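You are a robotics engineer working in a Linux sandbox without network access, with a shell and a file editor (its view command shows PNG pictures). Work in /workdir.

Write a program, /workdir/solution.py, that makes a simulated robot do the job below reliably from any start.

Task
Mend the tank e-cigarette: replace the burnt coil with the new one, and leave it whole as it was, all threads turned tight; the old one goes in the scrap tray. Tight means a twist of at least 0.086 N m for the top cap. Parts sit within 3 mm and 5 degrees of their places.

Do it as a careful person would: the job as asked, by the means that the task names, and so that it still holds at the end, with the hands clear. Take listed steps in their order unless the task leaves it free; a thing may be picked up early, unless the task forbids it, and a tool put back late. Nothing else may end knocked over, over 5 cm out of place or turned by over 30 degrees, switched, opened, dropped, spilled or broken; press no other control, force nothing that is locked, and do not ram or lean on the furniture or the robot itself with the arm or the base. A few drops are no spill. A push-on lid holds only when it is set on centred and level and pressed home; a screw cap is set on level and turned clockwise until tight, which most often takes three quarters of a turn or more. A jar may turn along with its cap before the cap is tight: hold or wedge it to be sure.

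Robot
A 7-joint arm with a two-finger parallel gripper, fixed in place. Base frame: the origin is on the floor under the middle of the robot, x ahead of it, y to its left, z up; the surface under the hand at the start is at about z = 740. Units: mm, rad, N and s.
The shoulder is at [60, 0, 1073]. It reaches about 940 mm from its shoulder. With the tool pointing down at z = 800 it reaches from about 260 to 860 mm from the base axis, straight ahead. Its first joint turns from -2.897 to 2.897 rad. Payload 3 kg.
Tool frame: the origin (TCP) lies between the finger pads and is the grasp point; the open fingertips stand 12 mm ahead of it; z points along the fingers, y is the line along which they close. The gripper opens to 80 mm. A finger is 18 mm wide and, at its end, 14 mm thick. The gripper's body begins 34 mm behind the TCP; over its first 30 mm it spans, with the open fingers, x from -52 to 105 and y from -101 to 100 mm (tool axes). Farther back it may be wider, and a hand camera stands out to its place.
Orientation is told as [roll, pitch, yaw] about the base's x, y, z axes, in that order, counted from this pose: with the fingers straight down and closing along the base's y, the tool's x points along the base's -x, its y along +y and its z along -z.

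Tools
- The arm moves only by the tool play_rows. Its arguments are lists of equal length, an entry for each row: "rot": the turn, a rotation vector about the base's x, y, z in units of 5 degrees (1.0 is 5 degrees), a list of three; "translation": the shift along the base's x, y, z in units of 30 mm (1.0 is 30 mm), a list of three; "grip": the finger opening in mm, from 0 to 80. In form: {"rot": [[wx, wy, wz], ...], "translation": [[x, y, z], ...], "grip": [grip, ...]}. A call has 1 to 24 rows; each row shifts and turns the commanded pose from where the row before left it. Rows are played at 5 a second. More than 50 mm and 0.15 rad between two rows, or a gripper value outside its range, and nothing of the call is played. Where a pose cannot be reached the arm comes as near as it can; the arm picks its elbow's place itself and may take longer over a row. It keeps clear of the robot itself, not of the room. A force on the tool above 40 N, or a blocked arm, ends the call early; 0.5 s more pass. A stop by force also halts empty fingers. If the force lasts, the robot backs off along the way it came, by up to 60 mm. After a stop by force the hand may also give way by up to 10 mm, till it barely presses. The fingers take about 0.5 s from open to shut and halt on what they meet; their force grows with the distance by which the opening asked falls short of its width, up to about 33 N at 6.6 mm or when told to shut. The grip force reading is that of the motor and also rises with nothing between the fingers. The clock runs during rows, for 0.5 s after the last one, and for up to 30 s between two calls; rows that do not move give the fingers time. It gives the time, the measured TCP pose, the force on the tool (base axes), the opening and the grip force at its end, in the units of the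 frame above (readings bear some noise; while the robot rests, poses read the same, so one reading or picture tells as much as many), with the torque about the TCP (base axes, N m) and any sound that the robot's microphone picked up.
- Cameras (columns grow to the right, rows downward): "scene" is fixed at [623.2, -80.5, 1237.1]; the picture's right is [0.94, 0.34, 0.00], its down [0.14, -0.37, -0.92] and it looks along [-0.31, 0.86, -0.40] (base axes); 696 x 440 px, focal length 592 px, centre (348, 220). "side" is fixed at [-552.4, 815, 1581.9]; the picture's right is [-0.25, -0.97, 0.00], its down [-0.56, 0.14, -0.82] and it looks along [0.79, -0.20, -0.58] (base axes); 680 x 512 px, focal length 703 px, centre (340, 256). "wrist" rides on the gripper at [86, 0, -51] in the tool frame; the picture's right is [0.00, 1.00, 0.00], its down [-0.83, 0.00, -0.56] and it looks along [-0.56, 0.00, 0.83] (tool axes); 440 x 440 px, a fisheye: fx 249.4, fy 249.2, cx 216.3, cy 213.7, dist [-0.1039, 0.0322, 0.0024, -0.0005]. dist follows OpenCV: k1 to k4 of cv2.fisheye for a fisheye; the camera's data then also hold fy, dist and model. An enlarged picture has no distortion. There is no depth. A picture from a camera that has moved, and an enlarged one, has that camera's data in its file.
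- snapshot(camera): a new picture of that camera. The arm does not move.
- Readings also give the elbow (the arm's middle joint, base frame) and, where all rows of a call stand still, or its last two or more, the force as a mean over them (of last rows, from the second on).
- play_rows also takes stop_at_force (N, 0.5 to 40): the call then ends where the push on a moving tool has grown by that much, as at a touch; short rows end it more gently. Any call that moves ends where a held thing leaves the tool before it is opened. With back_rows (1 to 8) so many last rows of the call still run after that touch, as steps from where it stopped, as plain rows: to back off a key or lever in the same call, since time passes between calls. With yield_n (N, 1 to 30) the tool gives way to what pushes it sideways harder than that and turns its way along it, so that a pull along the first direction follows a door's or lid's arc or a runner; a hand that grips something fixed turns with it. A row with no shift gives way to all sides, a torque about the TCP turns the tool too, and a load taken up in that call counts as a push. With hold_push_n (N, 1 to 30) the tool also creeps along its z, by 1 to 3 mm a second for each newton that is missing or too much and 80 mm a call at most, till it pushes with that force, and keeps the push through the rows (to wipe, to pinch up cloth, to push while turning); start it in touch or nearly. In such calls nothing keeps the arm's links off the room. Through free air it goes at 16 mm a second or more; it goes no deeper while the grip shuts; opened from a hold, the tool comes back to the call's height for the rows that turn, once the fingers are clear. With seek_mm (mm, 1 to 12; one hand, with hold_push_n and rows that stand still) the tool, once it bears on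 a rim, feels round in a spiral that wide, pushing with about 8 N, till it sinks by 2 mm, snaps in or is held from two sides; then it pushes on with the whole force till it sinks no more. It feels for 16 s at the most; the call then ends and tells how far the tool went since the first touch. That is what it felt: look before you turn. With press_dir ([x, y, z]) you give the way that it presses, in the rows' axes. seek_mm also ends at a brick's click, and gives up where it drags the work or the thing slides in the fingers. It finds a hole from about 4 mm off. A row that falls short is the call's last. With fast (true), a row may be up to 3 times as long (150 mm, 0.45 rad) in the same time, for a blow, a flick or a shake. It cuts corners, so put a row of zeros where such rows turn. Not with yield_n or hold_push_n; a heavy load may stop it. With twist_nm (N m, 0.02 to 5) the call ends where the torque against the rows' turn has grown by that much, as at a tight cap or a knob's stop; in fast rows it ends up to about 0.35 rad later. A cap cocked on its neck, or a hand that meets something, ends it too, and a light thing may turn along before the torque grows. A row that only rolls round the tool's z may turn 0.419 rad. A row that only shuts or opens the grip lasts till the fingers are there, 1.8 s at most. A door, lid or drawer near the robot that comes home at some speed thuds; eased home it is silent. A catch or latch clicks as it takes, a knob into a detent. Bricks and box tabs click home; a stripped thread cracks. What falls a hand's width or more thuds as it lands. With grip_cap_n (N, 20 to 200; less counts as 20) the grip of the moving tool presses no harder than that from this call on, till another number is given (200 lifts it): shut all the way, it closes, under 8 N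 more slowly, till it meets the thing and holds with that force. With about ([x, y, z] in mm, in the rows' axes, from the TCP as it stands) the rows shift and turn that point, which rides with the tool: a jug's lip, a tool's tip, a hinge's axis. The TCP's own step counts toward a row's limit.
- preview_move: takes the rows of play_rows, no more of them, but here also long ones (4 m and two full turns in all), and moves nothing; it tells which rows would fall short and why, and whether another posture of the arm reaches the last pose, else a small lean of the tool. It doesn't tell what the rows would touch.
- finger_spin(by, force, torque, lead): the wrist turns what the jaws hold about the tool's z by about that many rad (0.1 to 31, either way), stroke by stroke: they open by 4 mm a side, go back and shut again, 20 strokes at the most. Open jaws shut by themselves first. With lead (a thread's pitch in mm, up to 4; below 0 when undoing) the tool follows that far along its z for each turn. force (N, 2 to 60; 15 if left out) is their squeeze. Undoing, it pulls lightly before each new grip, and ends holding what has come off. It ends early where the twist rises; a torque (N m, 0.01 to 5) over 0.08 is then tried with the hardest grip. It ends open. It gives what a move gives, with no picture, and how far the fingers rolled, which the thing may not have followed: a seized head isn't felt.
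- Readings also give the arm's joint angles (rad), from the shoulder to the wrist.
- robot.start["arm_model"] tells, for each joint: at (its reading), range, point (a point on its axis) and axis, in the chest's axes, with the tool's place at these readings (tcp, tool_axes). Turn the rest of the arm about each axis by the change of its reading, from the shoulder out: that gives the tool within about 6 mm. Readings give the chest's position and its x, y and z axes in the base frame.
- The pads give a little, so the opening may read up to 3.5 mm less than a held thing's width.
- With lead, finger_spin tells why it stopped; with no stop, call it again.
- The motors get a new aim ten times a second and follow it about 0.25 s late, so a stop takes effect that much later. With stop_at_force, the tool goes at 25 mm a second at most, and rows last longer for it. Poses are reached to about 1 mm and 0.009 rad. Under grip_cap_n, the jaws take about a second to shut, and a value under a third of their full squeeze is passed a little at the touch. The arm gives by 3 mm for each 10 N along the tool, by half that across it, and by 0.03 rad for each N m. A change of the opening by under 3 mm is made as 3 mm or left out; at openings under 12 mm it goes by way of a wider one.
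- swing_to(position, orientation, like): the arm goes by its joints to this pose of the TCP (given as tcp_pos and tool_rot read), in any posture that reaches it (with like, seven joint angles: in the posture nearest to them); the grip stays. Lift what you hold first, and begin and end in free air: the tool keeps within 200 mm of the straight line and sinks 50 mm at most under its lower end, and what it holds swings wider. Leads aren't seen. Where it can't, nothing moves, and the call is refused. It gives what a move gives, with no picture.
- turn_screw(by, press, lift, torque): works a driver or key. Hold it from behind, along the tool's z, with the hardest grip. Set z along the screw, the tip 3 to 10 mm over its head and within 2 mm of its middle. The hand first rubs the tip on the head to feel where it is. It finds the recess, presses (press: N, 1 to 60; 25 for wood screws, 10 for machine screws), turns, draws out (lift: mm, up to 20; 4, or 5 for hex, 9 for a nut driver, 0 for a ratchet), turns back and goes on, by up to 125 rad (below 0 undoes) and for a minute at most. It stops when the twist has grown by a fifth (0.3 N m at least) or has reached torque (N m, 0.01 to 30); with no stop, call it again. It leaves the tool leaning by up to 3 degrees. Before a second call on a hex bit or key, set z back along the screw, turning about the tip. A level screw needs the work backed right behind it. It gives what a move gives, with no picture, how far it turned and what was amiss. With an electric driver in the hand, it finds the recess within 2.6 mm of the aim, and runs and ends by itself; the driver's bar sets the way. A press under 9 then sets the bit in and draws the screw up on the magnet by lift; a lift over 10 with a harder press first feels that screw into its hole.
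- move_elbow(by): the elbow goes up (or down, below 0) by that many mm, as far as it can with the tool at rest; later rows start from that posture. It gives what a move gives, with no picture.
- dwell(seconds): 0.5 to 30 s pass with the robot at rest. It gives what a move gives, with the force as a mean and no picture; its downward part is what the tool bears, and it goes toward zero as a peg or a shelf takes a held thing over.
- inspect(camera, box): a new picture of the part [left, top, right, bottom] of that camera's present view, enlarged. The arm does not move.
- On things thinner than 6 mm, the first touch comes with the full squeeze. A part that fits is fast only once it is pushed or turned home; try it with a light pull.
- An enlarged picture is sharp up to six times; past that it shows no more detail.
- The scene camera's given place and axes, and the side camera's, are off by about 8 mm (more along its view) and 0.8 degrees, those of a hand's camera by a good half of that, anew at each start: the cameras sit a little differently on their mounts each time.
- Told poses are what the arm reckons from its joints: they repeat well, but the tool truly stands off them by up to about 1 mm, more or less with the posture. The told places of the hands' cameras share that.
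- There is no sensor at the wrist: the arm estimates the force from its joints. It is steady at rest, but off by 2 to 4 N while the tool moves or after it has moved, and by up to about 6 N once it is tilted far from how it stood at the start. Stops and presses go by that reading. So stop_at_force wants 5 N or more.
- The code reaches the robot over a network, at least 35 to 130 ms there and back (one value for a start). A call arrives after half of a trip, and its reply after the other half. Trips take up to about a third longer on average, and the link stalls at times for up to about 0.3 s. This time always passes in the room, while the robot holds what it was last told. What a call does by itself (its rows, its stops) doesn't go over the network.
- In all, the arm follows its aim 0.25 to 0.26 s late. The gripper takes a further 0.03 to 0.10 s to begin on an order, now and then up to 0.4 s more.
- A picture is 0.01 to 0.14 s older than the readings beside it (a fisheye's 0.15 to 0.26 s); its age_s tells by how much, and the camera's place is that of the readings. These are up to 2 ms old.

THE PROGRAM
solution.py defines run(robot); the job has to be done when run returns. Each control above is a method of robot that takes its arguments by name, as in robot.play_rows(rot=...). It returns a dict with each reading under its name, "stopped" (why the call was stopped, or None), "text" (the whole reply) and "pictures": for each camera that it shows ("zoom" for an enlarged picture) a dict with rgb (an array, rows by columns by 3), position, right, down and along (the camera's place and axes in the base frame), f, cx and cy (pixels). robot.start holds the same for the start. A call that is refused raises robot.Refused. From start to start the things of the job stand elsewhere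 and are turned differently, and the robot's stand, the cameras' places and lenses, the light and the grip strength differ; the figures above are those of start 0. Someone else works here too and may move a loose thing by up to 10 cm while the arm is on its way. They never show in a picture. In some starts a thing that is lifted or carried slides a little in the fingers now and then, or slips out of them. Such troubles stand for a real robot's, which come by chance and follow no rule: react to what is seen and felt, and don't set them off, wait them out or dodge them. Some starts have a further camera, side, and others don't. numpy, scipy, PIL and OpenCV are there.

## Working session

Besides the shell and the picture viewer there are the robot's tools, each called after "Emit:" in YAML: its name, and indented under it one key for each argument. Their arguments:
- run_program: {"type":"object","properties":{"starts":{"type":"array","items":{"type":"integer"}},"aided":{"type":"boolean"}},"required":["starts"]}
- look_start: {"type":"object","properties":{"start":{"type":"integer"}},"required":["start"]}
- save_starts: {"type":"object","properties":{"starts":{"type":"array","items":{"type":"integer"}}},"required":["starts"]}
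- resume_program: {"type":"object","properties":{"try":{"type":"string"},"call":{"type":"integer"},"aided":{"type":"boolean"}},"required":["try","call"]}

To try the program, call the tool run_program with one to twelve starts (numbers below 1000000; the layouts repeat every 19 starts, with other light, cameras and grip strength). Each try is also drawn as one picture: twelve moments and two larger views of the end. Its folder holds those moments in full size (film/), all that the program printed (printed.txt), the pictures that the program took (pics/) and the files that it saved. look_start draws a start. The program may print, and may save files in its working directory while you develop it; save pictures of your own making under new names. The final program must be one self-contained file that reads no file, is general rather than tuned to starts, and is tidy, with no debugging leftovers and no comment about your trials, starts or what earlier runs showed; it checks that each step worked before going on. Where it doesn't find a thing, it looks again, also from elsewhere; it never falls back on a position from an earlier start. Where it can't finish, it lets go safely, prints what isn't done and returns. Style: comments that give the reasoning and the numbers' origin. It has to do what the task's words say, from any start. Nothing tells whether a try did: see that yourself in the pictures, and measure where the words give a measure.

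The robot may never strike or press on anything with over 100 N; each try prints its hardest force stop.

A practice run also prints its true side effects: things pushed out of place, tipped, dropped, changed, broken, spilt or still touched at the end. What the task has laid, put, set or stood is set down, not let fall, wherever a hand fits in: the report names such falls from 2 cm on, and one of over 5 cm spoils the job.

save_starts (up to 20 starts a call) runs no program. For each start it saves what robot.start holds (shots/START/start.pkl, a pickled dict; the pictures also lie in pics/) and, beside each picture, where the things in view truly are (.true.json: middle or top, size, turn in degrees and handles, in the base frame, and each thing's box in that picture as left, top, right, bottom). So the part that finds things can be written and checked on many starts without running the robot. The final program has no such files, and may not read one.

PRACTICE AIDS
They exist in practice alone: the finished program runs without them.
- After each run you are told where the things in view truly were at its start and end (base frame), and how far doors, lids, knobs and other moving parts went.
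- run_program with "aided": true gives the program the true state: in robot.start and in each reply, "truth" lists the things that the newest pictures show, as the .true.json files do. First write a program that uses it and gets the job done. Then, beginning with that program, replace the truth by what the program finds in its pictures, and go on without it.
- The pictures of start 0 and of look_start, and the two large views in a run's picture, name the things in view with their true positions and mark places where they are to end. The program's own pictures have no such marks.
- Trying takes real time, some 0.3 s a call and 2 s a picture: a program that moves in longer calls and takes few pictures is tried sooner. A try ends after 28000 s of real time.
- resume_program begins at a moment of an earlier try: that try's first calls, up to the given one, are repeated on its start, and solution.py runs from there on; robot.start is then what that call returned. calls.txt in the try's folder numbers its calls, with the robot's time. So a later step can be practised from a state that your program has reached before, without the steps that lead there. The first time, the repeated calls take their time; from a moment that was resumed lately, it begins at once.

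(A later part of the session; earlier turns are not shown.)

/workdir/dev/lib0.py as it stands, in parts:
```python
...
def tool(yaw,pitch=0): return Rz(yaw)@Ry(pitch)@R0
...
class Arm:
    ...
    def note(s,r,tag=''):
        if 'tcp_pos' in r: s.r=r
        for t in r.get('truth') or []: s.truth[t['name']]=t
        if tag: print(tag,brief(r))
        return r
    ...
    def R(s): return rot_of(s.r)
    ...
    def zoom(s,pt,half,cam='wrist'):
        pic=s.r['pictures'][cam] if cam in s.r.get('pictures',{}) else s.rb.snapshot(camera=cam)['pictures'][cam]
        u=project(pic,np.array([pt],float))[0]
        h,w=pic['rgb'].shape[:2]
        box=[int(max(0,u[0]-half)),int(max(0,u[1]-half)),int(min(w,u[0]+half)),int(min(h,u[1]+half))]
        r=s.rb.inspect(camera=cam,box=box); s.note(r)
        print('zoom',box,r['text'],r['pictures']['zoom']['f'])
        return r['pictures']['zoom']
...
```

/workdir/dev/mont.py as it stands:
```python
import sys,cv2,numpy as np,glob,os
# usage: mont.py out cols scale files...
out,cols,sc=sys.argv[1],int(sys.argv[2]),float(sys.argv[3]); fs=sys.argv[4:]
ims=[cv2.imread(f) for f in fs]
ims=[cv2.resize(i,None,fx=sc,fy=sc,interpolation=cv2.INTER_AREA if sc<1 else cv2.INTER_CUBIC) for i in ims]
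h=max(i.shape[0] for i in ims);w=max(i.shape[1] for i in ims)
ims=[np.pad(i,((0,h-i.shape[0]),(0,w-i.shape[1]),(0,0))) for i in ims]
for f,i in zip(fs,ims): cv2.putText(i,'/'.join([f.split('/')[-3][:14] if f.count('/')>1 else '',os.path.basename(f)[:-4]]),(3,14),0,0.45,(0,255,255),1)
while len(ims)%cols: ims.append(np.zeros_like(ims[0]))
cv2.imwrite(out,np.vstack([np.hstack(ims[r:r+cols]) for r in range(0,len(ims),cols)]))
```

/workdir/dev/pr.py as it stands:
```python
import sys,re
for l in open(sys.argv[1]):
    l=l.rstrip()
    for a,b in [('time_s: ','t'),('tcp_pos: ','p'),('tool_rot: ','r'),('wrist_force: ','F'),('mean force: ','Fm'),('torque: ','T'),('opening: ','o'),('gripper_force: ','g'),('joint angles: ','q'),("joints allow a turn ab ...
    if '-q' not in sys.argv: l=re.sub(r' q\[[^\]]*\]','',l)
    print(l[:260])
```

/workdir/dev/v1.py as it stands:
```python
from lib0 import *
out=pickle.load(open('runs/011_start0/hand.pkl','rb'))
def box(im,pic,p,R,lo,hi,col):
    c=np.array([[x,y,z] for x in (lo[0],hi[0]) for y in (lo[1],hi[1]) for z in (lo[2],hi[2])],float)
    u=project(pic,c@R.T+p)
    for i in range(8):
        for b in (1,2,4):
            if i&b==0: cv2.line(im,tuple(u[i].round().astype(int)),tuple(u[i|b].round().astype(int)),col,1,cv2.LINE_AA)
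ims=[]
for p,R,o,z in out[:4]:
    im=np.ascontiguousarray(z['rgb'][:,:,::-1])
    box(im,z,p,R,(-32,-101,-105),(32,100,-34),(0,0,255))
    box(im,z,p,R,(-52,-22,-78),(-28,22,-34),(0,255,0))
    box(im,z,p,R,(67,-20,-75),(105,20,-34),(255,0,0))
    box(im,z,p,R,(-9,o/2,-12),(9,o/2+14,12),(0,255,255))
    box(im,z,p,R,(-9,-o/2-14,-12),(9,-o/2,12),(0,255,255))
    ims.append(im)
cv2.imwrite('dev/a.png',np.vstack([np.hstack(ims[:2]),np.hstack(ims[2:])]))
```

View /workdir/dev/a.png

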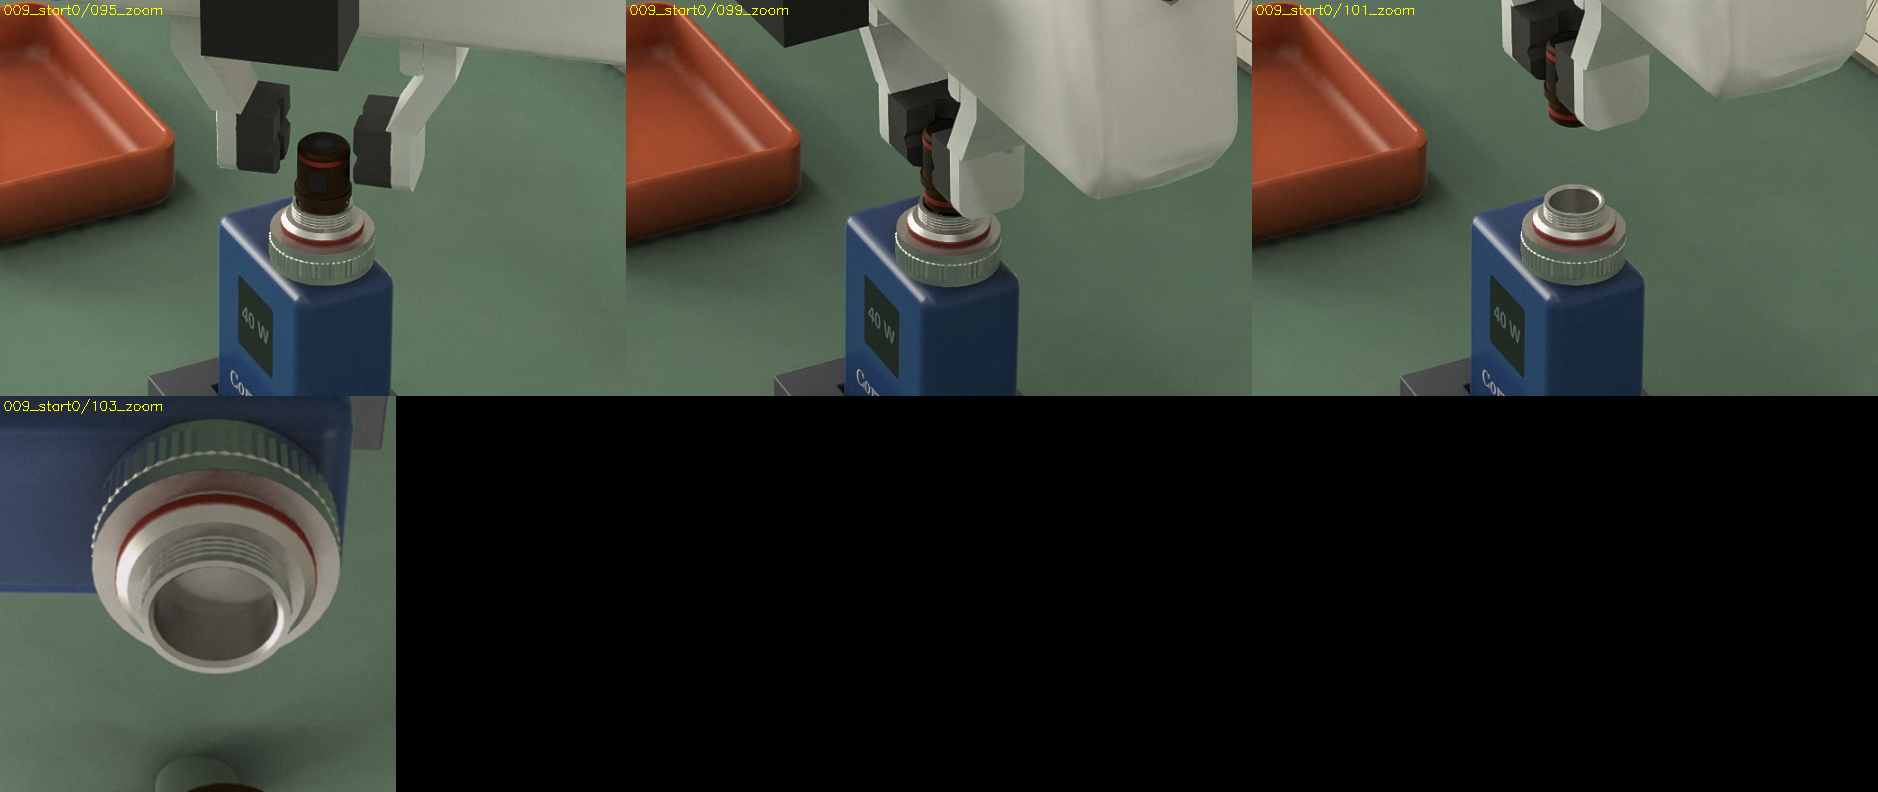

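```bash
cd /workdir; ls runs/012_start0; sed -i 's/011_start0/012_start0/' dev/v1.py; python3 dev/v1.py
```

```text
calls.txt
film
film.png
hand.pkl
pics
printed.txt
solution.py
```

View /workdir/dev/a.png

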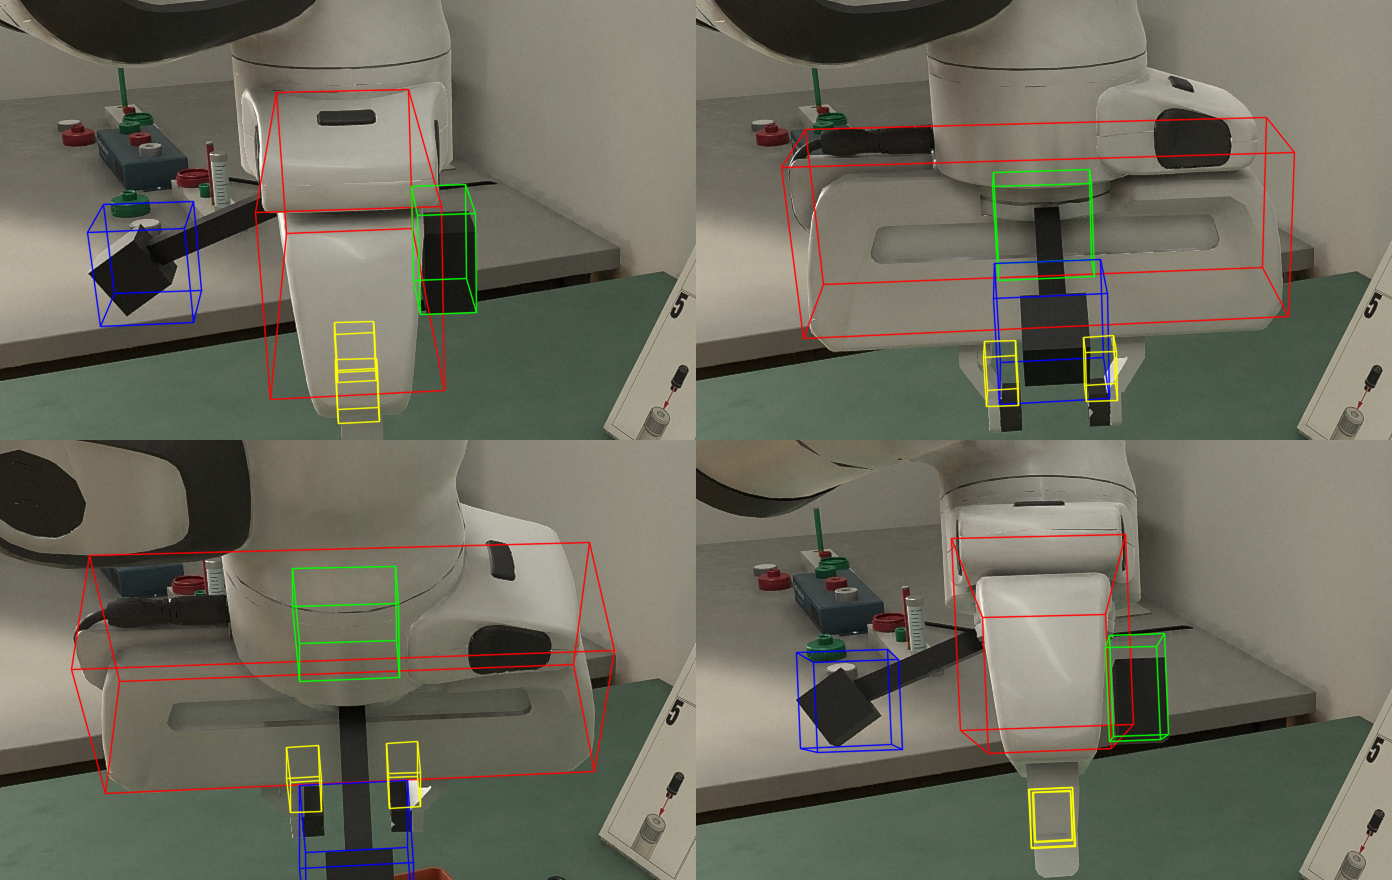

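```bash
cd /workdir; grep -h "stopped in row" runs/006_start0/printed.txt | sed 's/.*stopped/stopped/'; cat runs/010_start0/calls.txt | tail -3; cat > dev/lib1.py <<'EOF'
class Arm2(Arm):
    def __init__(s,robot):
        Arm.__init__(s,robot); s.sync()
    def sync(s): s.cp=s.p; s.cR=s.R
    def rows(s,dp,dw,n,grip=None,tag='rows',**k):
        r=Arm.rows(s,dp,dw,n,grip,tag,**k)
        s.cp=s.cp+np.array(dp,float); s.cR=Rot.from_rotvec(dw).as_matrix()@s.cR
        if r['stopped'] or 'out of reach' in r['text'] or 'hold_push_n' in k: s.sync()
        if tag: print('      err',s.p-s.cp,Rot.from_matrix(s.R@s.cR.T).as_rotvec())
        return r
    def go(s,p=None,R=None,grip=None,step=40,tag='go',**k):
        for it in range(4):
            dp=np.zeros(3) if p is None else np.array(p,float)-s.cp
            dw=np.zeros(3) if R is None else Rot.from_matrix(R@s.cR.T).as_rotvec()
            n=int(max(1,np.ceil(np.linalg.norm(dp)/step),np.ceil(np.linalg.norm(dw)/0.13)))
            if n<=24: return s.rows(dp,dw,n,grip,tag,**k)
            s.rows(dp*24/n,dw*24/n,24,grip,tag,**k)
    def tr(s,*names,box=[335,265,410,340]):
        s.note(s.rb.inspect(camera='scene',box=box))
        print('   ',[(n[:9],s.truth[n]['centre'],s.truth[n]['yaw'],s.truth[n]['tilt']) for n in names if n in s.truth])
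EOF
cat > dev/e7.py <<'EOF'
def run(robot):
    a=Arm2(robot); a.grip=0
    E=np.array([424.26,565.69,841]); y=np.radians(45); az=np.arctan2(E[1],E[0]-60)
    a.go([E[0],E[1],900])
    a.go([269,721,900],tool(y))
    a.go([269,721,775])
    a.rows([0,0,-15],[0,0,0],8,tag='down',stop_at_force=5)
    a.rows([0,0,0],[0,0,0],1,grip=30,tag='open')
    a.zoom(a.p+[0,0,-5],60)
    a.go([269,721,920])
    C=np.array([555,520,747.]); u=np.array([np.cos(np.radians(-102)),np.sin(np.radians(-102)),0])
    G=C+u*5.5
    a.go([G[0],G[1],920],tool(np.radians(78)))
    a.go([G[0],G[1],775])
    a.zoom(C,40)
    a.go([G[0],G[1],753.2],step=8)
    a.zoom(C,50)
    a.rows([0,0,0],[0,0,0],1,grip=0,tag='shut',grip_cap_n=200)
    a.zoom(C,50)
    a.go([G[0],G[1],930],step=20)
    a.zoom(a.p,50)
    h=az+np.radians(55); hv=np.array([np.cos(h),np.sin(h),0])
    a.go(np.r_[E[:2]-hv[:2]*30,900],tool(az-1.0))
    Rh=tool(h-np.pi,np.pi/2)
    a.go(None,Rh)
    a.go(np.r_[E[:2]-hv[:2]*30,862],step=10)
    a.zoom(E,45)
    a.zoom(a.p,50)
    a.go(np.r_[E[:2]-hv[:2]*6.2,862],step=10)
    a.zoom(E+[0,0,8],50)
    a.tr('new coil')
EOF
cat dev/lib0.py dev/lib1.py dev/e7.py > solution.py
```

```text
stopped in row 9: the force on the tool changed by as much as was asked; the commanded pose now lies on the row's line, as far along as the tool got
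77 139.8 s inspect
78 141.2 s play_rows
79 141.3 s inspect
```

Emit:
resume_program:
  try: "010_start0"
  call: 78
  aided: true

```text
start 0: the program ran to its end; ended at 169 s after 32 calls; force stops 0; side effects: tk coil is still touched; picture: runs/013_start0/film.png
truly, at the start (base frame, mm): tank glass middle [424.0, 566.0, 846.0], turned -45.0 degrees; new coil middle [555.0, 520.0, 747.0], turned -102.0 degrees; top cap middle [424.0, 566.0, 855.0], turned -45.0 degrees; mouthpiece middle [424.0, 566.0, 877.0], turned -45.0 degrees; scrap tray top [269.0, 721.0, 744.0], turned -45.0 degrees; returned e-cigarette middle [418.0, 572.0, 793.0], turned -45.0 degrees; coil block middle [537.0, 438.0, 748.0], turned -45.0 degrees
truly, at the end (base frame, mm): tank glass middle [395.0, 416.0, 752.0], turned 58.0 degrees; new coil middle [423.0, 564.0, 856.0], turned -67.0 degrees; top cap middle [324.0, 466.0, 757.0], turned -147.0 degrees; mouthpiece middle [324.0, 466.0, 779.0], turned -147.0 degrees; burnt coil middle [269.0, 722.0, 754.0], turned -44.0 degrees; scrap tray top [269.0, 722.0, 744.0], turned -45.0 degrees; returned e-cigarette middle [418.0, 572.0, 793.0], turned -44.0 degrees; coil block middle [537.0, 438.0, 748.0], turned -45.0 degrees; scrap tray middle [269.0, 722.0, 751.0], turned -45.0 degrees; tank leaflet middle [575.0, 848.0, 873.0], turned -42.0 degrees
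33, 0.07] | opening: 13.3 | gripper_force: 32.9 | joint angles: [0.613, 0.977, 0.239, 1.435, -0.29, 0.768, -0.403] | joints allow a turn about the tool's z of: [2.967, -3.491]
      err [ 0.344 -0.72  -0.7  ] [-0.004  0.003 -0.   ]
zoom [166, 266, 266, 366] 3.27 times; it has an f, cx and cy of its own 815.6
go time_s: 159.2 | tcp_pos: [553.8, 514.5, 929.2] | tool_rot: [0.004, 0.005, 1.363] | wrist_force: [0.5, -0.2, -1.6] | torque: [0.17, 0.17, -0.13] | opening: 13.3 | gripper_force: 32.9 | joint angles: [0.567, 0.679, 0.305, 1.478, -0.223, 1.026, -0.436] | joints allow a turn about the tool's z of: [2.793, -3.491]
      err [-0.056 -0.12  -0.8  ] [-0.004  0.005  0.002]
zoom [165, 269, 265, 369] 3.22 times; it has an f, cx and cy of its own 802.3
go time_s: 162.2 | tcp_pos: [435.4, 537.1, 899.8] | tool_rot: [0.002, 0.005, 0.005] | wrist_force: [1.0, 0.1, -0.7] | torque: [0.01, 0.16, 0.01] | opening: 13.3 | gripper_force: 33.3 | joint angles: [0.859, 0.525, 0.112, 1.791, -0.068, 0.831, 0.998] | joints allow a turn about the tool's z of: [1.571, -5.061]
      err [-0.206 -0.818 -0.2  ] [0.002 0.005 0.006]
go time_s: 166.0 | tcp_pos: [435.6, 537.2, 899.8] | tool_rot: [-2.451, 1.566, 2.653] | wrist_force: [3.8, 4.9, -0.5] | torque: [0.19, 0.36, 0.59] | opening: 13.3 | gripper_force: 33.4 | joint angles: [0.089, 0.831, 0.665, 1.918, 1.506, 1.072, 0.489] | joints allow a turn about the tool's z of: [1.571, -4.189]
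      err [-0.006 -0.718 -0.2  ] [0.002 0.004 0.004]
go time_s: 167.3 | tcp_pos: [435.6, 537.3, 861.7] | tool_rot: [-2.302, 1.567, 2.801] | wrist_force: [3.9, 4.5, -0.3] | torque: [0.34, 0.43, 0.65] | opening: 13.3 | gripper_force: 33.1 | joint angles: [0.115, 0.918, 0.635, 1.873, 1.485, 1.07, 0.447] | joints allow a turn about the tool's z of: [1.571, -4.014]
      err [-0.006 -0.618 -0.3  ] [0.001 0.004 0.003]
zoom [171, 251, 261, 341] 4.03 times; it has an f, cx and cy of its own 1006.2
zoom [165, 275, 265, 375] 3.11 times; it has an f, cx and cy of its own 776.2
go time_s: 169.1 | tcp_pos: [425.4, 559.4, 861.7] | tool_rot: [-2.217, 1.567, 2.887] | wrist_force: [5.2, 2.9, -0.2] | torque: [0.23, 0.26, 0.65] | opening: 13.3 | gripper_force: 33.1 | joint angles: [0.152, 0.939, 0.651, 1.843, 1.508, 1.037, 0.443] | joints allow a turn about the tool's z of: [1.571, -4.014]
      err [-1.205 -0.55  -0.3  ] [0.001 0.004 0.004]
zoom [167, 276, 267, 376] 3.09 times; it has an f, cx and cy of its own 771.7
    [('new coil', [423.0, 565.0, 856.0], -67.0, 4)]
```

```bash
cd /workdir; R=$(ls -d runs/* | tail -1); echo $R; python3 dev/pr.py $R/printed.txt -q| cut -c1-170; python3 dev/mont.py dev/a.png 4 0.8 $R/pics/*zoom.png; tail -2 $R/calls.txt
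```

```text
runs/013_start0
go t142.0 p[424.7,565.4,898.9] r[0.004,0.003,1.272] F[1.2,-0.5,-3.3] T[0.02,0.31,-0.06] o13.0 g33.5 q[0.716,0.599,0.325,1.705,-0.23,0.88,-0.136] al[2.793,-3.84]
      err [ 0.44 -0.29 -1.1 ] [-0.002  0.009 -0.002]
go t143.8 p[269.2,720.7,899.2] r[0.002,-0.001,0.791] F[1.2,-1.0,-2.4] T[0.25,0.13,-0.06] o13.0 g33.8 q[1.11,0.843,0.257,1.267,-0.218,1.056,0.602] al[1.745,-4.538]
      err [ 0.2 -0.3 -0.8] [0.002 0.001 0.006]
go t145.2 p[269.0,721.1,774.2] r[0.005,-0.004,0.792] F[0.3,-0.1,-1.5] T[0.21,0.09,0.14] o13.0 g32.5 q[1.133,1.052,0.225,1.225,-0.248,0.885,0.611] al[1.745,-4.538]
      err [ 0.   0.1 -0.8] [0.006 0.001 0.007]
down t147.3 p[268.9,721.2,764.3] r[0.005,-0.002,0.791] F[1.2,-0.6,-0.6] T[0.19,0.28,0.06] o13.0 g32.9 q[1.134,1.073,0.222,1.211,-0.248,0.878,0.611] al[1.745,-4.538] stopp
      err [0. 0. 0.] [0. 0. 0.]
open t148.3 p[268.9,721.2,764.3] r[0.005,-0.002,0.793] F[1.3,-0.6,-0.8] Fm[1.4,-0.57,-0.77] T[0.18,0.27,0.07] o29.9 g0.0 q[1.134,1.073,0.222,1.211,-0.248,0.878,0.611] al[
      err [0. 0. 0.] [ 0.    -0.     0.002]
zoom [154,250,274,370] 2.73 times; it has an f,cx and cy of its own 682.1
go t149.9 p[268.9,719.7,919.7] r[0.005,-0.002,0.793] F[1.5,0.5,-1.2] T[-0.03,0.33,0.06] o29.9 g0.0 q[1.108,0.812,0.26,1.265,-0.208,1.086,0.595] al[1.571,-4.538]
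      err [-0.1 -1.3 -0.3] [ 0.    -0.     0.002]
go t152.3 p[553.9,514.7,920.1] r[0.004,0.002,1.36] F[2.1,-0.7,-1.5] T[0.28,0.37,-0.04] o29.9 g0.2 q[0.571,0.689,0.3,1.485,-0.222,1.004,-0.433] al[2.793,-3.491]
      err [0.044 0.08  0.1  ] [-0.001  0.004 -0.001]
go t153.9 p[554.3,514.4,775.2] r[0.002,0.005,1.363] F[1.1,0.1,-2.4] T[0.11,0.15,-0.11] o29.9 g0.0 q[0.606,0.932,0.248,1.456,-0.283,0.796,-0.407] al[2.967,-3.491]
      err [ 0.444 -0.22   0.2  ] [-0.004  0.003  0.002]
zoom [175,238,255,318] 4.87 times; it has an f,cx and cy of its own 1214.0
go t155.3 p[554.3,513.8,752.4] r[0.002,0.005,1.361] F[2.3,-0.4,-0.4] T[0.18,0.34,0.07] o29.9 g0.1 q[0.613,0.979,0.239,1.435,-0.288,0.77,-0.403] al[2.967,-3.491]
      err [ 0.444 -0.82  -0.8  ] [-0.004  0.003 -0.   ]
zoom [166,266,266,366] 3.27 times; it has an f,cx and cy of its own 815.6
shut t156.6 p[554.2,513.9,752.5] r[0.002,0.005,1.361] F[2.2,-0.2,-0.2] Fm[2.18,-0.26,-0.21] T[0.17,0.33,0.07] o13.3 g32.9 q[0.613,0.977,0.239,1.435,-0.29,0.768,-0.403] al
      err [ 0.344 -0.72  -0.7  ] [-0.004  0.003 -0.   ]
zoom [166,266,266,366] 3.27 times; it has an f,cx and cy of its own 815.6
go t159.2 p[553.8,514.5,929.2] r[0.004,0.005,1.363] F[0.5,-0.2,-1.6] T[0.17,0.17,-0.13] o13.3 g32.9 q[0.567,0.679,0.305,1.478,-0.223,1.026,-0.436] al[2.793,-3.491]
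      err [-0.056 -0.12  -0.8  ] [-0.004  0.005  0.002]
zoom [165,269,265,369] 3.22 times; it has an f,cx and cy of its own 802.3
go t162.2 p[435.4,537.1,899.8] r[0.002,0.005,0.005] F[1.0,0.1,-0.7] T[0.01,0.16,0.01] o13.3 g33.3 q[0.859,0.525,0.112,1.791,-0.068,0.831,0.998] al[1.571,-5.061]
      err [-0.206 -0.818 -0.2  ] [0.002 0.005 0.006]
go t166.0 p[435.6,537.2,899.8] r[-2.451,1.566,2.653] F[3.8,4.9,-0.5] T[0.19,0.36,0.59] o13.3 g33.4 q[0.089,0.831,0.665,1.918,1.506,1.072,0.489] al[1.571,-4.189]
      err [-0.006 -0.718 -0.2  ] [0.002 0.004 0.004]
go t167.3 p[435.6,537.3,861.7] r[-2.302,1.567,2.801] F[3.9,4.5,-0.3] T[0.34,0.43,0.65] o13.3 g33.1 q[0.115,0.918,0.635,1.873,1.485,1.07,0.447] al[1.571,-4.014]
      err [-0.006 -0.618 -0.3  ] [0.001 0.004 0.003]
zoom [171,251,261,341] 4.03 times; it has an f,cx and cy of its own 1006.2
zoom [165,275,265,375] 3.11 times; it has an f,cx and cy of its own 776.2
go t169.1 p[425.4,559.4,861.7] r[-2.217,1.567,2.887] F[5.2,2.9,-0.2] T[0.23,0.26,0.65] o13.3 g33.1 q[0.152,0.939,0.651,1.843,1.508,1.037,0.443] al[1.571,-4.014]
      err [-1.205 -0.55  -0.3  ] [0.001 0.004 0.004]
zoom [167,276,267,376] 3.09 times; it has an f,cx and cy of its own 771.7
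    [('new coil',[423.0,565.0,856.0],-67.0,4)]
109 169.3 s inspect
110 169.4 s inspect
```

View /workdir/dev/a.png

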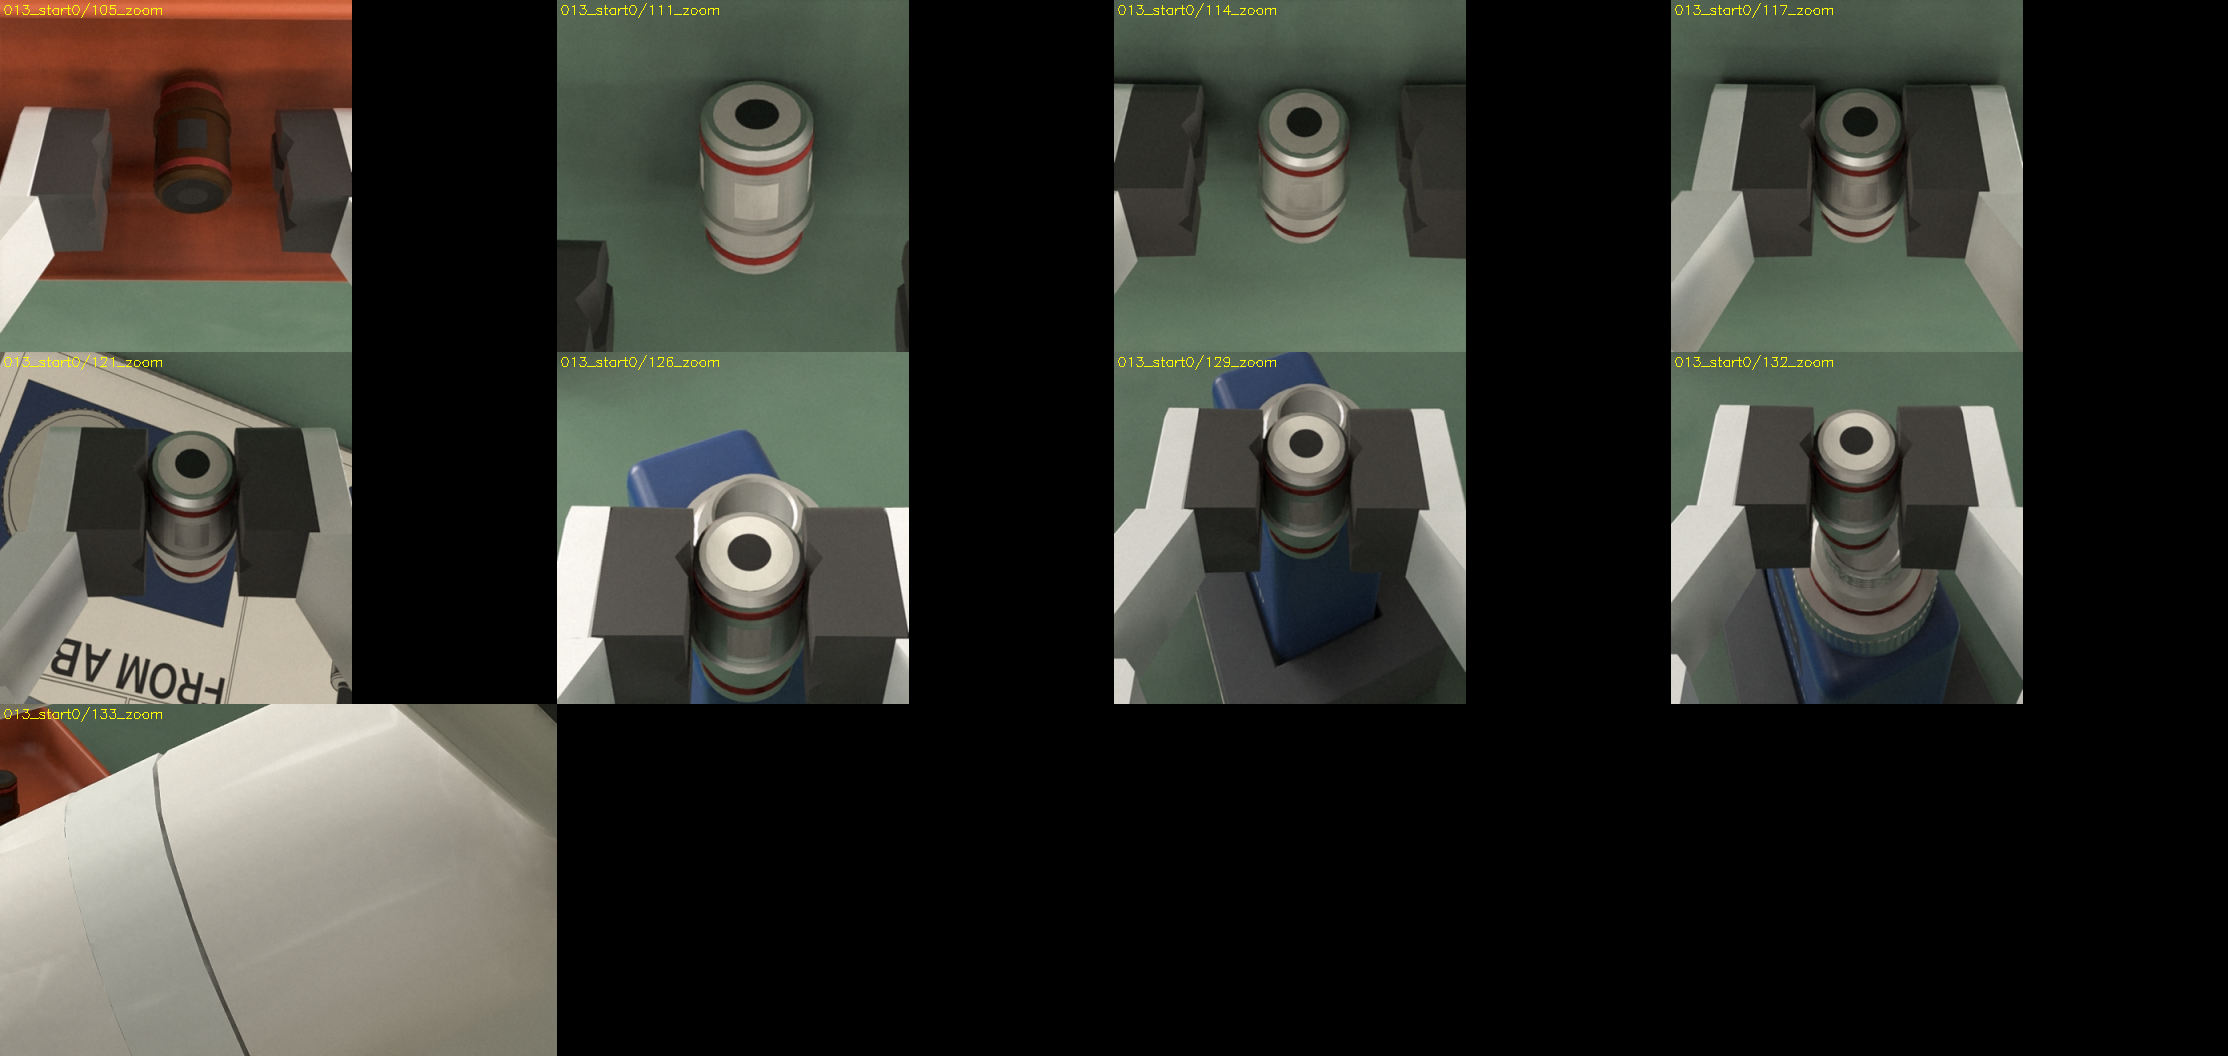

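```bash
cd /workdir; cat > dev/e8.py <<'EOF'
def run(robot):
    a=Arm2(robot); a.grip=0
    E=np.array([424.26,565.69,841]); az=np.arctan2(E[1],E[0]-60)
    h=az+np.radians(55); hv=np.array([np.cos(h),np.sin(h),0]); sv=np.array([-hv[1],hv[0],0])
    a.cp=np.r_[E[:2]-hv[:2]*6.2,862]; a.cR=tool(h-np.pi,np.pi/2)
    base=np.r_[E[:2]-hv[:2]*5.2,858.5]
    a.go(base,tool(h-np.pi,np.radians(93.5)))
    a.tr('new coil')
    for off in [(3,0),(-3,0),(0,3),(0,-3),(2,0),(-2,0),(0,2),(0,-2),(1,0)]:
        p=base+hv*off[0]+sv*off[1]
        a.go(p,tag='')
        p0=a.p
        r=a.rows([0,0,-8],[0,0,0],16,tag='',stop_at_force=6)
        print(off,'start',((p0-base)@np.c_[hv,sv]),'end',((a.p-base)@np.c_[hv,sv]),a.p[2],r['wrist_force'],r['stopped'],r.get('heard'))
        a.zoom(E+[0,0,8],50)
        a.tr('new coil','returned e-cigarette')
        if a.p[2]<852.5: break
        a.go(np.r_[a.cp[:2],858.5],tag='')
EOF
cat dev/lib0.py dev/lib1.py dev/e8.py > solution.py
```

```text
(no output)
```

Emit:
resume_program:
  try: "013_start0"
  call: 107
  aided: true

```text
start 0: the program ran to its end; ended at 210 s after 56 calls; force stops 0; side effects: tk coil is still touched; picture: runs/014_start0/film.png
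truly, at the start (base frame, mm): tank glass middle [424.0, 566.0, 846.0], turned -45.0 degrees; new coil middle [555.0, 520.0, 747.0], turned -102.0 degrees; top cap middle [424.0, 566.0, 855.0], turned -45.0 degrees; mouthpiece middle [424.0, 566.0, 877.0], turned -45.0 degrees; scrap tray top [269.0, 721.0, 744.0], turned -45.0 degrees; returned e-cigarette middle [418.0, 572.0, 793.0], turned -45.0 degrees; coil block middle [537.0, 438.0, 748.0], turned -45.0 degrees
truly, at the end (base frame, mm): tank glass middle [395.0, 416.0, 752.0], turned 58.0 degrees; new coil middle [423.0, 568.0, 854.0], turned -67.0 degrees; top cap middle [324.0, 466.0, 757.0], turned -147.0 degrees; mouthpiece middle [324.0, 466.0, 779.0], turned -147.0 degrees; burnt coil middle [269.0, 722.0, 754.0], turned -44.0 degrees; scrap tray top [269.0, 722.0, 744.0], turned -45.0 degrees; returned e-cigarette middle [418.0, 572.0, 793.0], turned -45.0 degrees; coil block middle [537.0, 438.0, 748.0], turned -45.0 degrees; scrap tray middle [269.0, 722.0, 751.0], turned -45.0 degrees; tank leaflet middle [575.0, 848.0, 873.0], turned -42.0 degrees
, [420.0, 565.0, 852.0], -67.0, 1), ('returned ', [418.0, 571.0, 793.0], -45.0, 0)]
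(0, -3) start [ 0.16  -2.845] end [ 0.252 -2.883] 856.7 [5.0, 3.2, 0.2] stopped in row 9: the force on the tool changed by as much as was asked; the commanded pose now lies on the row's line, as far along as the tool got None
zoom [158, 274, 258, 374] 3.10 times; it has an f, cx and cy of its own 772.4
    [('new coil', [426.0, 568.0, 852.0], -67.0, 1), ('returned ', [418.0, 571.0, 793.0], -45.0, 0)]
(2, 0) start [1.37  0.117] end [ 1.256 -0.16 ] 856.5 [4.6, 4.3, 0.7] stopped in row 9: the force on the tool changed by as much as was asked; the commanded pose now lies on the row's line, as far along as the tool got None
zoom [165, 277, 265, 377] 3.07 times; it has an f, cx and cy of its own 766.4
    [('new coil', [423.0, 568.0, 852.0], -67.0, 1), ('returned ', [418.0, 571.0, 793.0], -45.0, 0)]
(-2, 0) start [-1.714 -0.027] end [-1.697 -0.25 ] 855.1 [3.3, 4.0, 1.1] stopped in row 13: the force on the tool changed by as much as was asked; the commanded pose now lies on the row's line, as far along as the tool got None
zoom [165, 269, 265, 369] 3.22 times; it has an f, cx and cy of its own 802.3
    [('new coil', [424.0, 565.0, 850.0], -67.0, 1), ('returned ', [418.0, 572.0, 794.0], -45.0, 0)]
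(0, 2) start [0.014 2.616] end [-0.099  2.338] 856.7 [4.4, 4.3, 0.2] stopped in row 9: the force on the tool changed by as much as was asked; the commanded pose now lies on the row's line, as far along as the tool got None
zoom [170, 274, 270, 374] 3.12 times; it has an f, cx and cy of its own 777.7
    [('new coil', [421.0, 566.0, 852.0], -67.0, 1), ('returned ', [418.0, 572.0, 793.0], -45.0, 0)]
(0, -2) start [-0.329 -1.133] end [-0.354 -1.987] 856.6 [3.9, 2.9, -0.3] stopped in row 8: the force on the tool changed by as much as was asked; the commanded pose now lies on the row's line, as far along as the tool got None
zoom [160, 274, 260, 374] 3.11 times; it has an f, cx and cy of its own 774.7
    [('new coil', [425.0, 567.0, 852.0], -67.0, 1), ('returned ', [418.0, 572.0, 793.0], -45.0, 0)]
(1, 0) start [1.13  0.323] end [1.147 0.1  ] 856.6 [5.4, 3.6, -0.5] stopped in row 9: the force on the tool changed by as much as was asked; the commanded pose now lies on the row's line, as far along as the tool got None
zoom [165, 276, 265, 376] 3.09 times; it has an f, cx and cy of its own 770.9
    [('new coil', [423.0, 568.0, 852.0], -67.0, 1), ('returned ', [418.0, 572.0, 793.0], -45.0, 0)]
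```

```bash
cd /workdir; R=$(ls -d runs/* | tail -1); echo $R; python3 dev/pr.py $R/printed.txt | grep -v zoom| cut -c1-170; python3 dev/mont.py dev/a.png 5 0.8 $(for f in $R/pics/*zoom.png; do python3 -c "import cv2;print('$f' if cv2.imread('$f').shape[1]==440 else '')"; done); tail -2 $R/calls.txt
```

```text
runs/014_start0
go t169.8 p[426.6,559.7,858.5] r[3.142,1.51,1.951] F[4.5,3.7,0.1] T[0.11,0.33,0.61] o13.3 g33.5 al[1.571,-4.014]
      err [ 0.373 -1.176  0.   ] [-0.    -0.    -0.008]
    [('new coil',[424.0,565.0,853.0],-68.0,1)]
(3,0) start [2.745 0.311] end [2.783 0.404] 857.1 [5.6,2.6,0.6] stopped in row 8: the force on the tool changed by as much as was asked; the commanded pose now lies on th
    [('new coil',[422.0,569.0,852.0],-67.0,1),('returned ',[418.0,572.0,793.0],-45.0,0)]
(-3,0) start [-2.98  -0.482] end [-2.441 -0.486] 855.6 [4.6,5.1,0.8] stopped in row 10: the force on the tool changed by as much as was asked; the commanded pose now lies
    [('new coil',[425.0,565.0,851.0],-67.0,1),('returned ',[418.0,571.0,794.0],-45.0,0)]
(0,3) start [-0.458  4.105] end [-0.668  3.326] 856.6 [5.3,2.1,-0.9] stopped in row 9: the force on the tool changed by as much as was asked; the commanded pose now lies 
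    [('new coil',[420.0,565.0,852.0],-67.0,1),('returned ',[418.0,571.0,793.0],-45.0,0)]
(0,-3) start [ 0.16  -2.845] end [ 0.252 -2.883] 856.7 [5.0,3.2,0.2] stopped in row 9: the force on the tool changed by as much as was asked; the commanded pose now lies 
    [('new coil',[426.0,568.0,852.0],-67.0,1),('returned ',[418.0,571.0,793.0],-45.0,0)]
(2,0) start [1.37  0.117] end [ 1.256 -0.16 ] 856.5 [4.6,4.3,0.7] stopped in row 9: the force on the tool changed by as much as was asked; the commanded pose now lies on 
    [('new coil',[423.0,568.0,852.0],-67.0,1),('returned ',[418.0,571.0,793.0],-45.0,0)]
(-2,0) start [-1.714 -0.027] end [-1.697 -0.25 ] 855.1 [3.3,4.0,1.1] stopped in row 13: the force on the tool changed by as much as was asked; the commanded pose now lies
    [('new coil',[424.0,565.0,850.0],-67.0,1),('returned ',[418.0,572.0,794.0],-45.0,0)]
(0,2) start [0.014 2.616] end [-0.099  2.338] 856.7 [4.4,4.3,0.2] stopped in row 9: the force on the tool changed by as much as was asked; the commanded pose now lies on 
    [('new coil',[421.0,566.0,852.0],-67.0,1),('returned ',[418.0,572.0,793.0],-45.0,0)]
(0,-2) start [-0.329 -1.133] end [-0.354 -1.987] 856.6 [3.9,2.9,-0.3] stopped in row 8: the force on the tool changed by as much as was asked; the commanded pose now lies
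    [('new coil',[425.0,567.0,852.0],-67.0,1),('returned ',[418.0,572.0,793.0],-45.0,0)]
(1,0) start [1.13  0.323] end [1.147 0.1  ] 856.6 [5.4,3.6,-0.5] stopped in row 9: the force on the tool changed by as much as was asked; the commanded pose now lies on t
    [('new coil',[423.0,568.0,852.0],-67.0,1),('returned ',[418.0,572.0,793.0],-45.0,0)]
162 208.7 s inspect
163 209.5 s play_rows
```

View /workdir/dev/a.png

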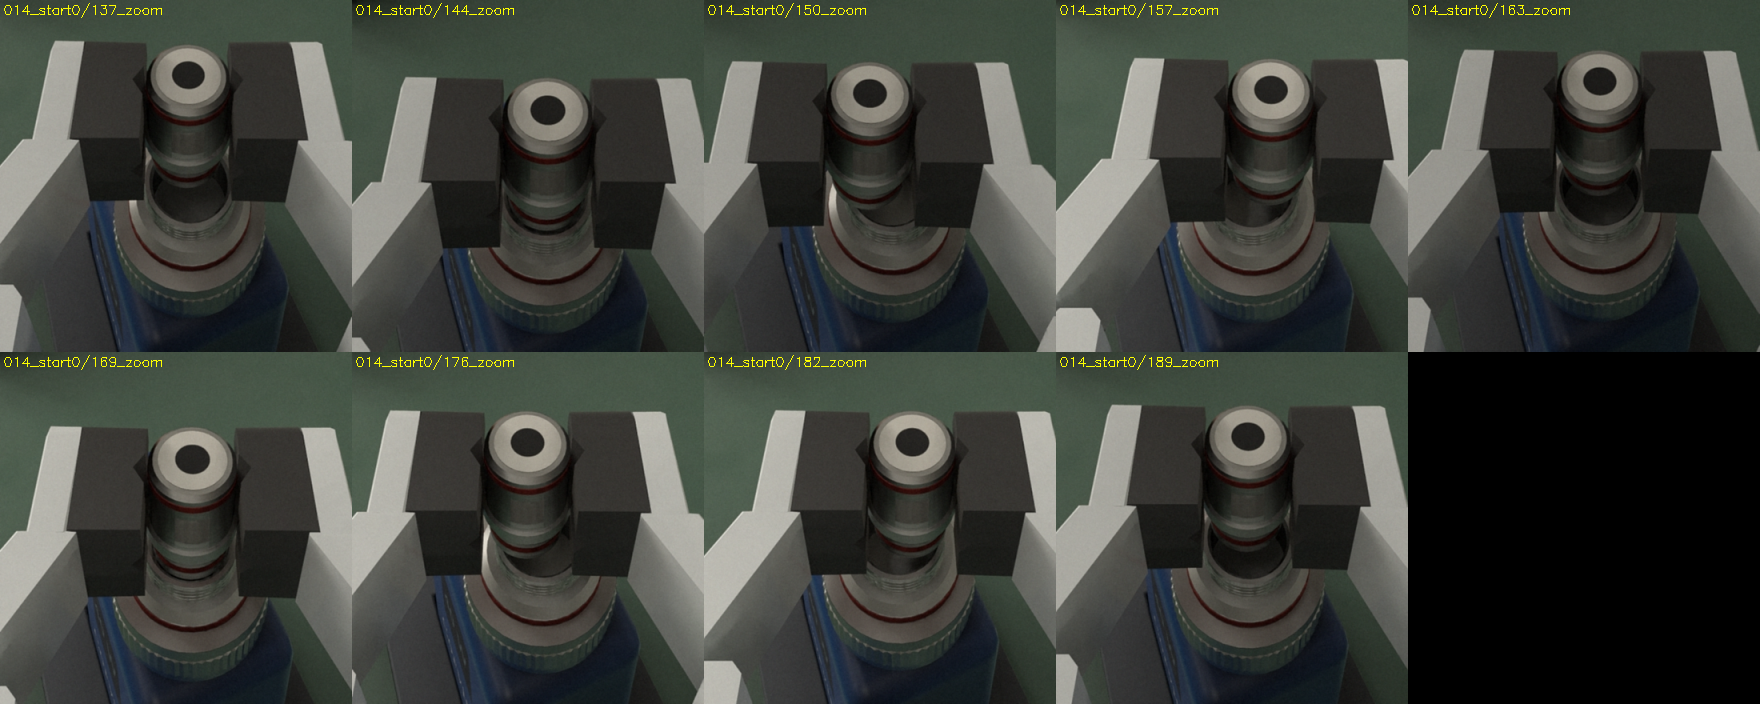

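```bash
cd /workdir; cat > dev/e8.py <<'EOF'
def run(robot):
    a=Arm2(robot); a.grip=0
    E=np.array([424.26,565.69,841]); az=np.arctan2(E[1],E[0]-60)
    h=az+np.radians(55); hv=np.array([np.cos(h),np.sin(h),0]); sv=np.array([-hv[1],hv[0],0])
    a.cp=np.r_[E[:2]-hv[:2]*6.2,862]; a.cR=tool(h-np.pi,np.pi/2)
    base=np.r_[E[:2]-hv[:2]*6.9-sv[:2]*0.5,858.5]
    a.go(base,tool(h-np.pi,np.radians(93.5)),tag='')
    for off in [(2.2,0),(-2,0),(1.6,0),(0,1.5),(1.2,0),(0.7,0),(0,0)]:
        p=base+hv*off[0]+sv*off[1]
        a.go(p,tag='')
        p0=a.p
        r=a.rows([0,0,-12],[0,0,0],20,tag='',stop_at_force=14)
        print(off,'start',((p0-base)@np.c_[hv,sv]),'end',((a.p-base)@np.c_[hv,sv]),a.p[2],r['wrist_force'],str(r['stopped'])[:20],r.get('heard'))
        a.tr('new coil','returned e-cigarette')
        if a.p[2]<854: break
        a.go(np.r_[a.cp[:2],858.5],tag='')
    a.zoom(E+[0,0,8],50)
    for i in range(3):
        a.rows([0,0,-1],[0,0,0],2,tag='push')
    a.tr('new coil','returned e-cigarette')
    a.zoom(E+[0,0,8],50)
EOF
cat dev/lib0.py dev/lib1.py dev/e8.py > solution.py
```

```text
(no output)
```

Emit:
resume_program:
  try: "013_start0"
  call: 107
  aided: true

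```text
start 0: the program ran to its end; ended at 179 s after 12 calls; force stops 0; side effects: tk mod is still touched; tk coil is still touched; picture: runs/015_start0/film.png
truly, at the start (base frame, mm): tank glass middle [424.0, 566.0, 846.0], turned -45.0 degrees; new coil middle [555.0, 520.0, 747.0], turned -102.0 degrees; top cap middle [424.0, 566.0, 855.0], turned -45.0 degrees; mouthpiece middle [424.0, 566.0, 877.0], turned -45.0 degrees; scrap tray top [269.0, 721.0, 744.0], turned -45.0 degrees; returned e-cigarette middle [418.0, 572.0, 793.0], turned -45.0 degrees; coil block middle [537.0, 438.0, 748.0], turned -45.0 degrees
truly, at the end (base frame, mm): tank glass middle [395.0, 416.0, 752.0], turned 58.0 degrees; new coil middle [424.0, 566.0, 845.0], turned -68.0 degrees; top cap middle [324.0, 466.0, 757.0], turned -147.0 degrees; mouthpiece middle [324.0, 466.0, 779.0], turned -147.0 degrees; burnt coil middle [269.0, 722.0, 754.0], turned -44.0 degrees; scrap tray top [269.0, 722.0, 744.0], turned -45.0 degrees; returned e-cigarette middle [418.0, 573.0, 793.0], turned -45.0 degrees; coil block middle [537.0, 438.0, 748.0], turned -45.0 degrees; scrap tray middle [269.0, 722.0, 751.0], turned -45.0 degrees; tank leaflet middle [575.0, 848.0, 873.0], turned -42.0 degrees
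(2.2, 0) start [1.526 0.276] end [0.912 0.095] 850.1 [6.0, 0.3, 11.5] None snap
    [('new coil', [424.0, 566.0, 845.0], -68.0, 0), ('returned ', [418.0, 572.0, 793.0], -45.0, 0)]
zoom [164, 265, 264, 365] 3.28 times; it has an f, cx and cy of its own 819.0
push time_s: 176.6 | tcp_pos: [427.2, 560.7, 850.1] | tool_rot: [3.093, 1.503, 1.906] | wrist_force: [4.8, -0.7, 14.1] | torque: [0.25, 0.47, 0.77] | opening: 13.3 | gripper_force: 33.1 | joint angles: [0.147, 1.009, 0.649, 1.806, 1.508, 1.086, 0.401] | joints allow a turn about the tool's z of: [1.571, -4.014]
      err [ 0.7   -0.828  4.6  ] [ 0.007 -0.001 -0.004]
push time_s: 177.6 | tcp_pos: [427.0, 560.4, 850.0] | tool_rot: [3.07, 1.501, 1.883] | wrist_force: [5.0, 1.1, 15.4] | torque: [0.31, 0.47, 0.73] | opening: 13.3 | gripper_force: 33.2 | joint angles: [0.147, 1.009, 0.649, 1.806, 1.508, 1.087, 0.4] | joints allow a turn about the tool's z of: [1.571, -4.014]
      err [ 0.5   -1.128  5.5  ] [ 0.01  -0.001 -0.004]
push time_s: 178.6 | tcp_pos: [427.0, 560.5, 850.0] | tool_rot: [3.065, 1.501, 1.878] | wrist_force: [5.4, -0.7, 18.2] | torque: [0.3, 0.48, 0.76] | opening: 13.3 | gripper_force: 32.9 | joint angles: [0.147, 1.009, 0.649, 1.806, 1.508, 1.087, 0.398] | joints allow a turn about the tool's z of: [1.571, -4.014]
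      err [ 0.5   -1.028  6.5  ] [ 0.01  -0.002 -0.004]
    [('new coil', [424.0, 566.0, 845.0], -68.0, 0), ('returned ', [418.0, 573.0, 793.0], -45.0, 0)]
zoom [164, 265, 264, 365] 3.28 times; it has an f, cx and cy of its own 819.0
```

```bash
cd /workdir; R=$(ls -d runs/* | tail -1); echo $R; python3 dev/pr.py $R/printed.txt | grep -v zoom| cut -c1-170 | head -12;  tail -2 $R/calls.txt
```

```text
runs/015_start0
(2.2,0) start [1.526 0.276] end [0.912 0.095] 850.1 [6.0,0.3,11.5] None snap
    [('new coil',[424.0,566.0,845.0],-68.0,0),('returned ',[418.0,572.0,793.0],-45.0,0)]
push t176.6 p[427.2,560.7,850.1] r[3.093,1.503,1.906] F[4.8,-0.7,14.1] T[0.25,0.47,0.77] o13.3 g33.1 al[1.571,-4.014]
      err [ 0.7   -0.828  4.6  ] [ 0.007 -0.001 -0.004]
push t177.6 p[427.0,560.4,850.0] r[3.07,1.501,1.883] F[5.0,1.1,15.4] T[0.31,0.47,0.73] o13.3 g33.2 al[1.571,-4.014]
      err [ 0.5   -1.128  5.5  ] [ 0.01  -0.001 -0.004]
push t178.6 p[427.0,560.5,850.0] r[3.065,1.501,1.878] F[5.4,-0.7,18.2] T[0.3,0.48,0.76] o13.3 g32.9 al[1.571,-4.014]
      err [ 0.5   -1.028  6.5  ] [ 0.01  -0.002 -0.004]
    [('new coil',[424.0,566.0,845.0],-68.0,0),('returned ',[418.0,573.0,793.0],-45.0,0)]
118 178.8 s snapshot
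119 178.9 s inspect
```

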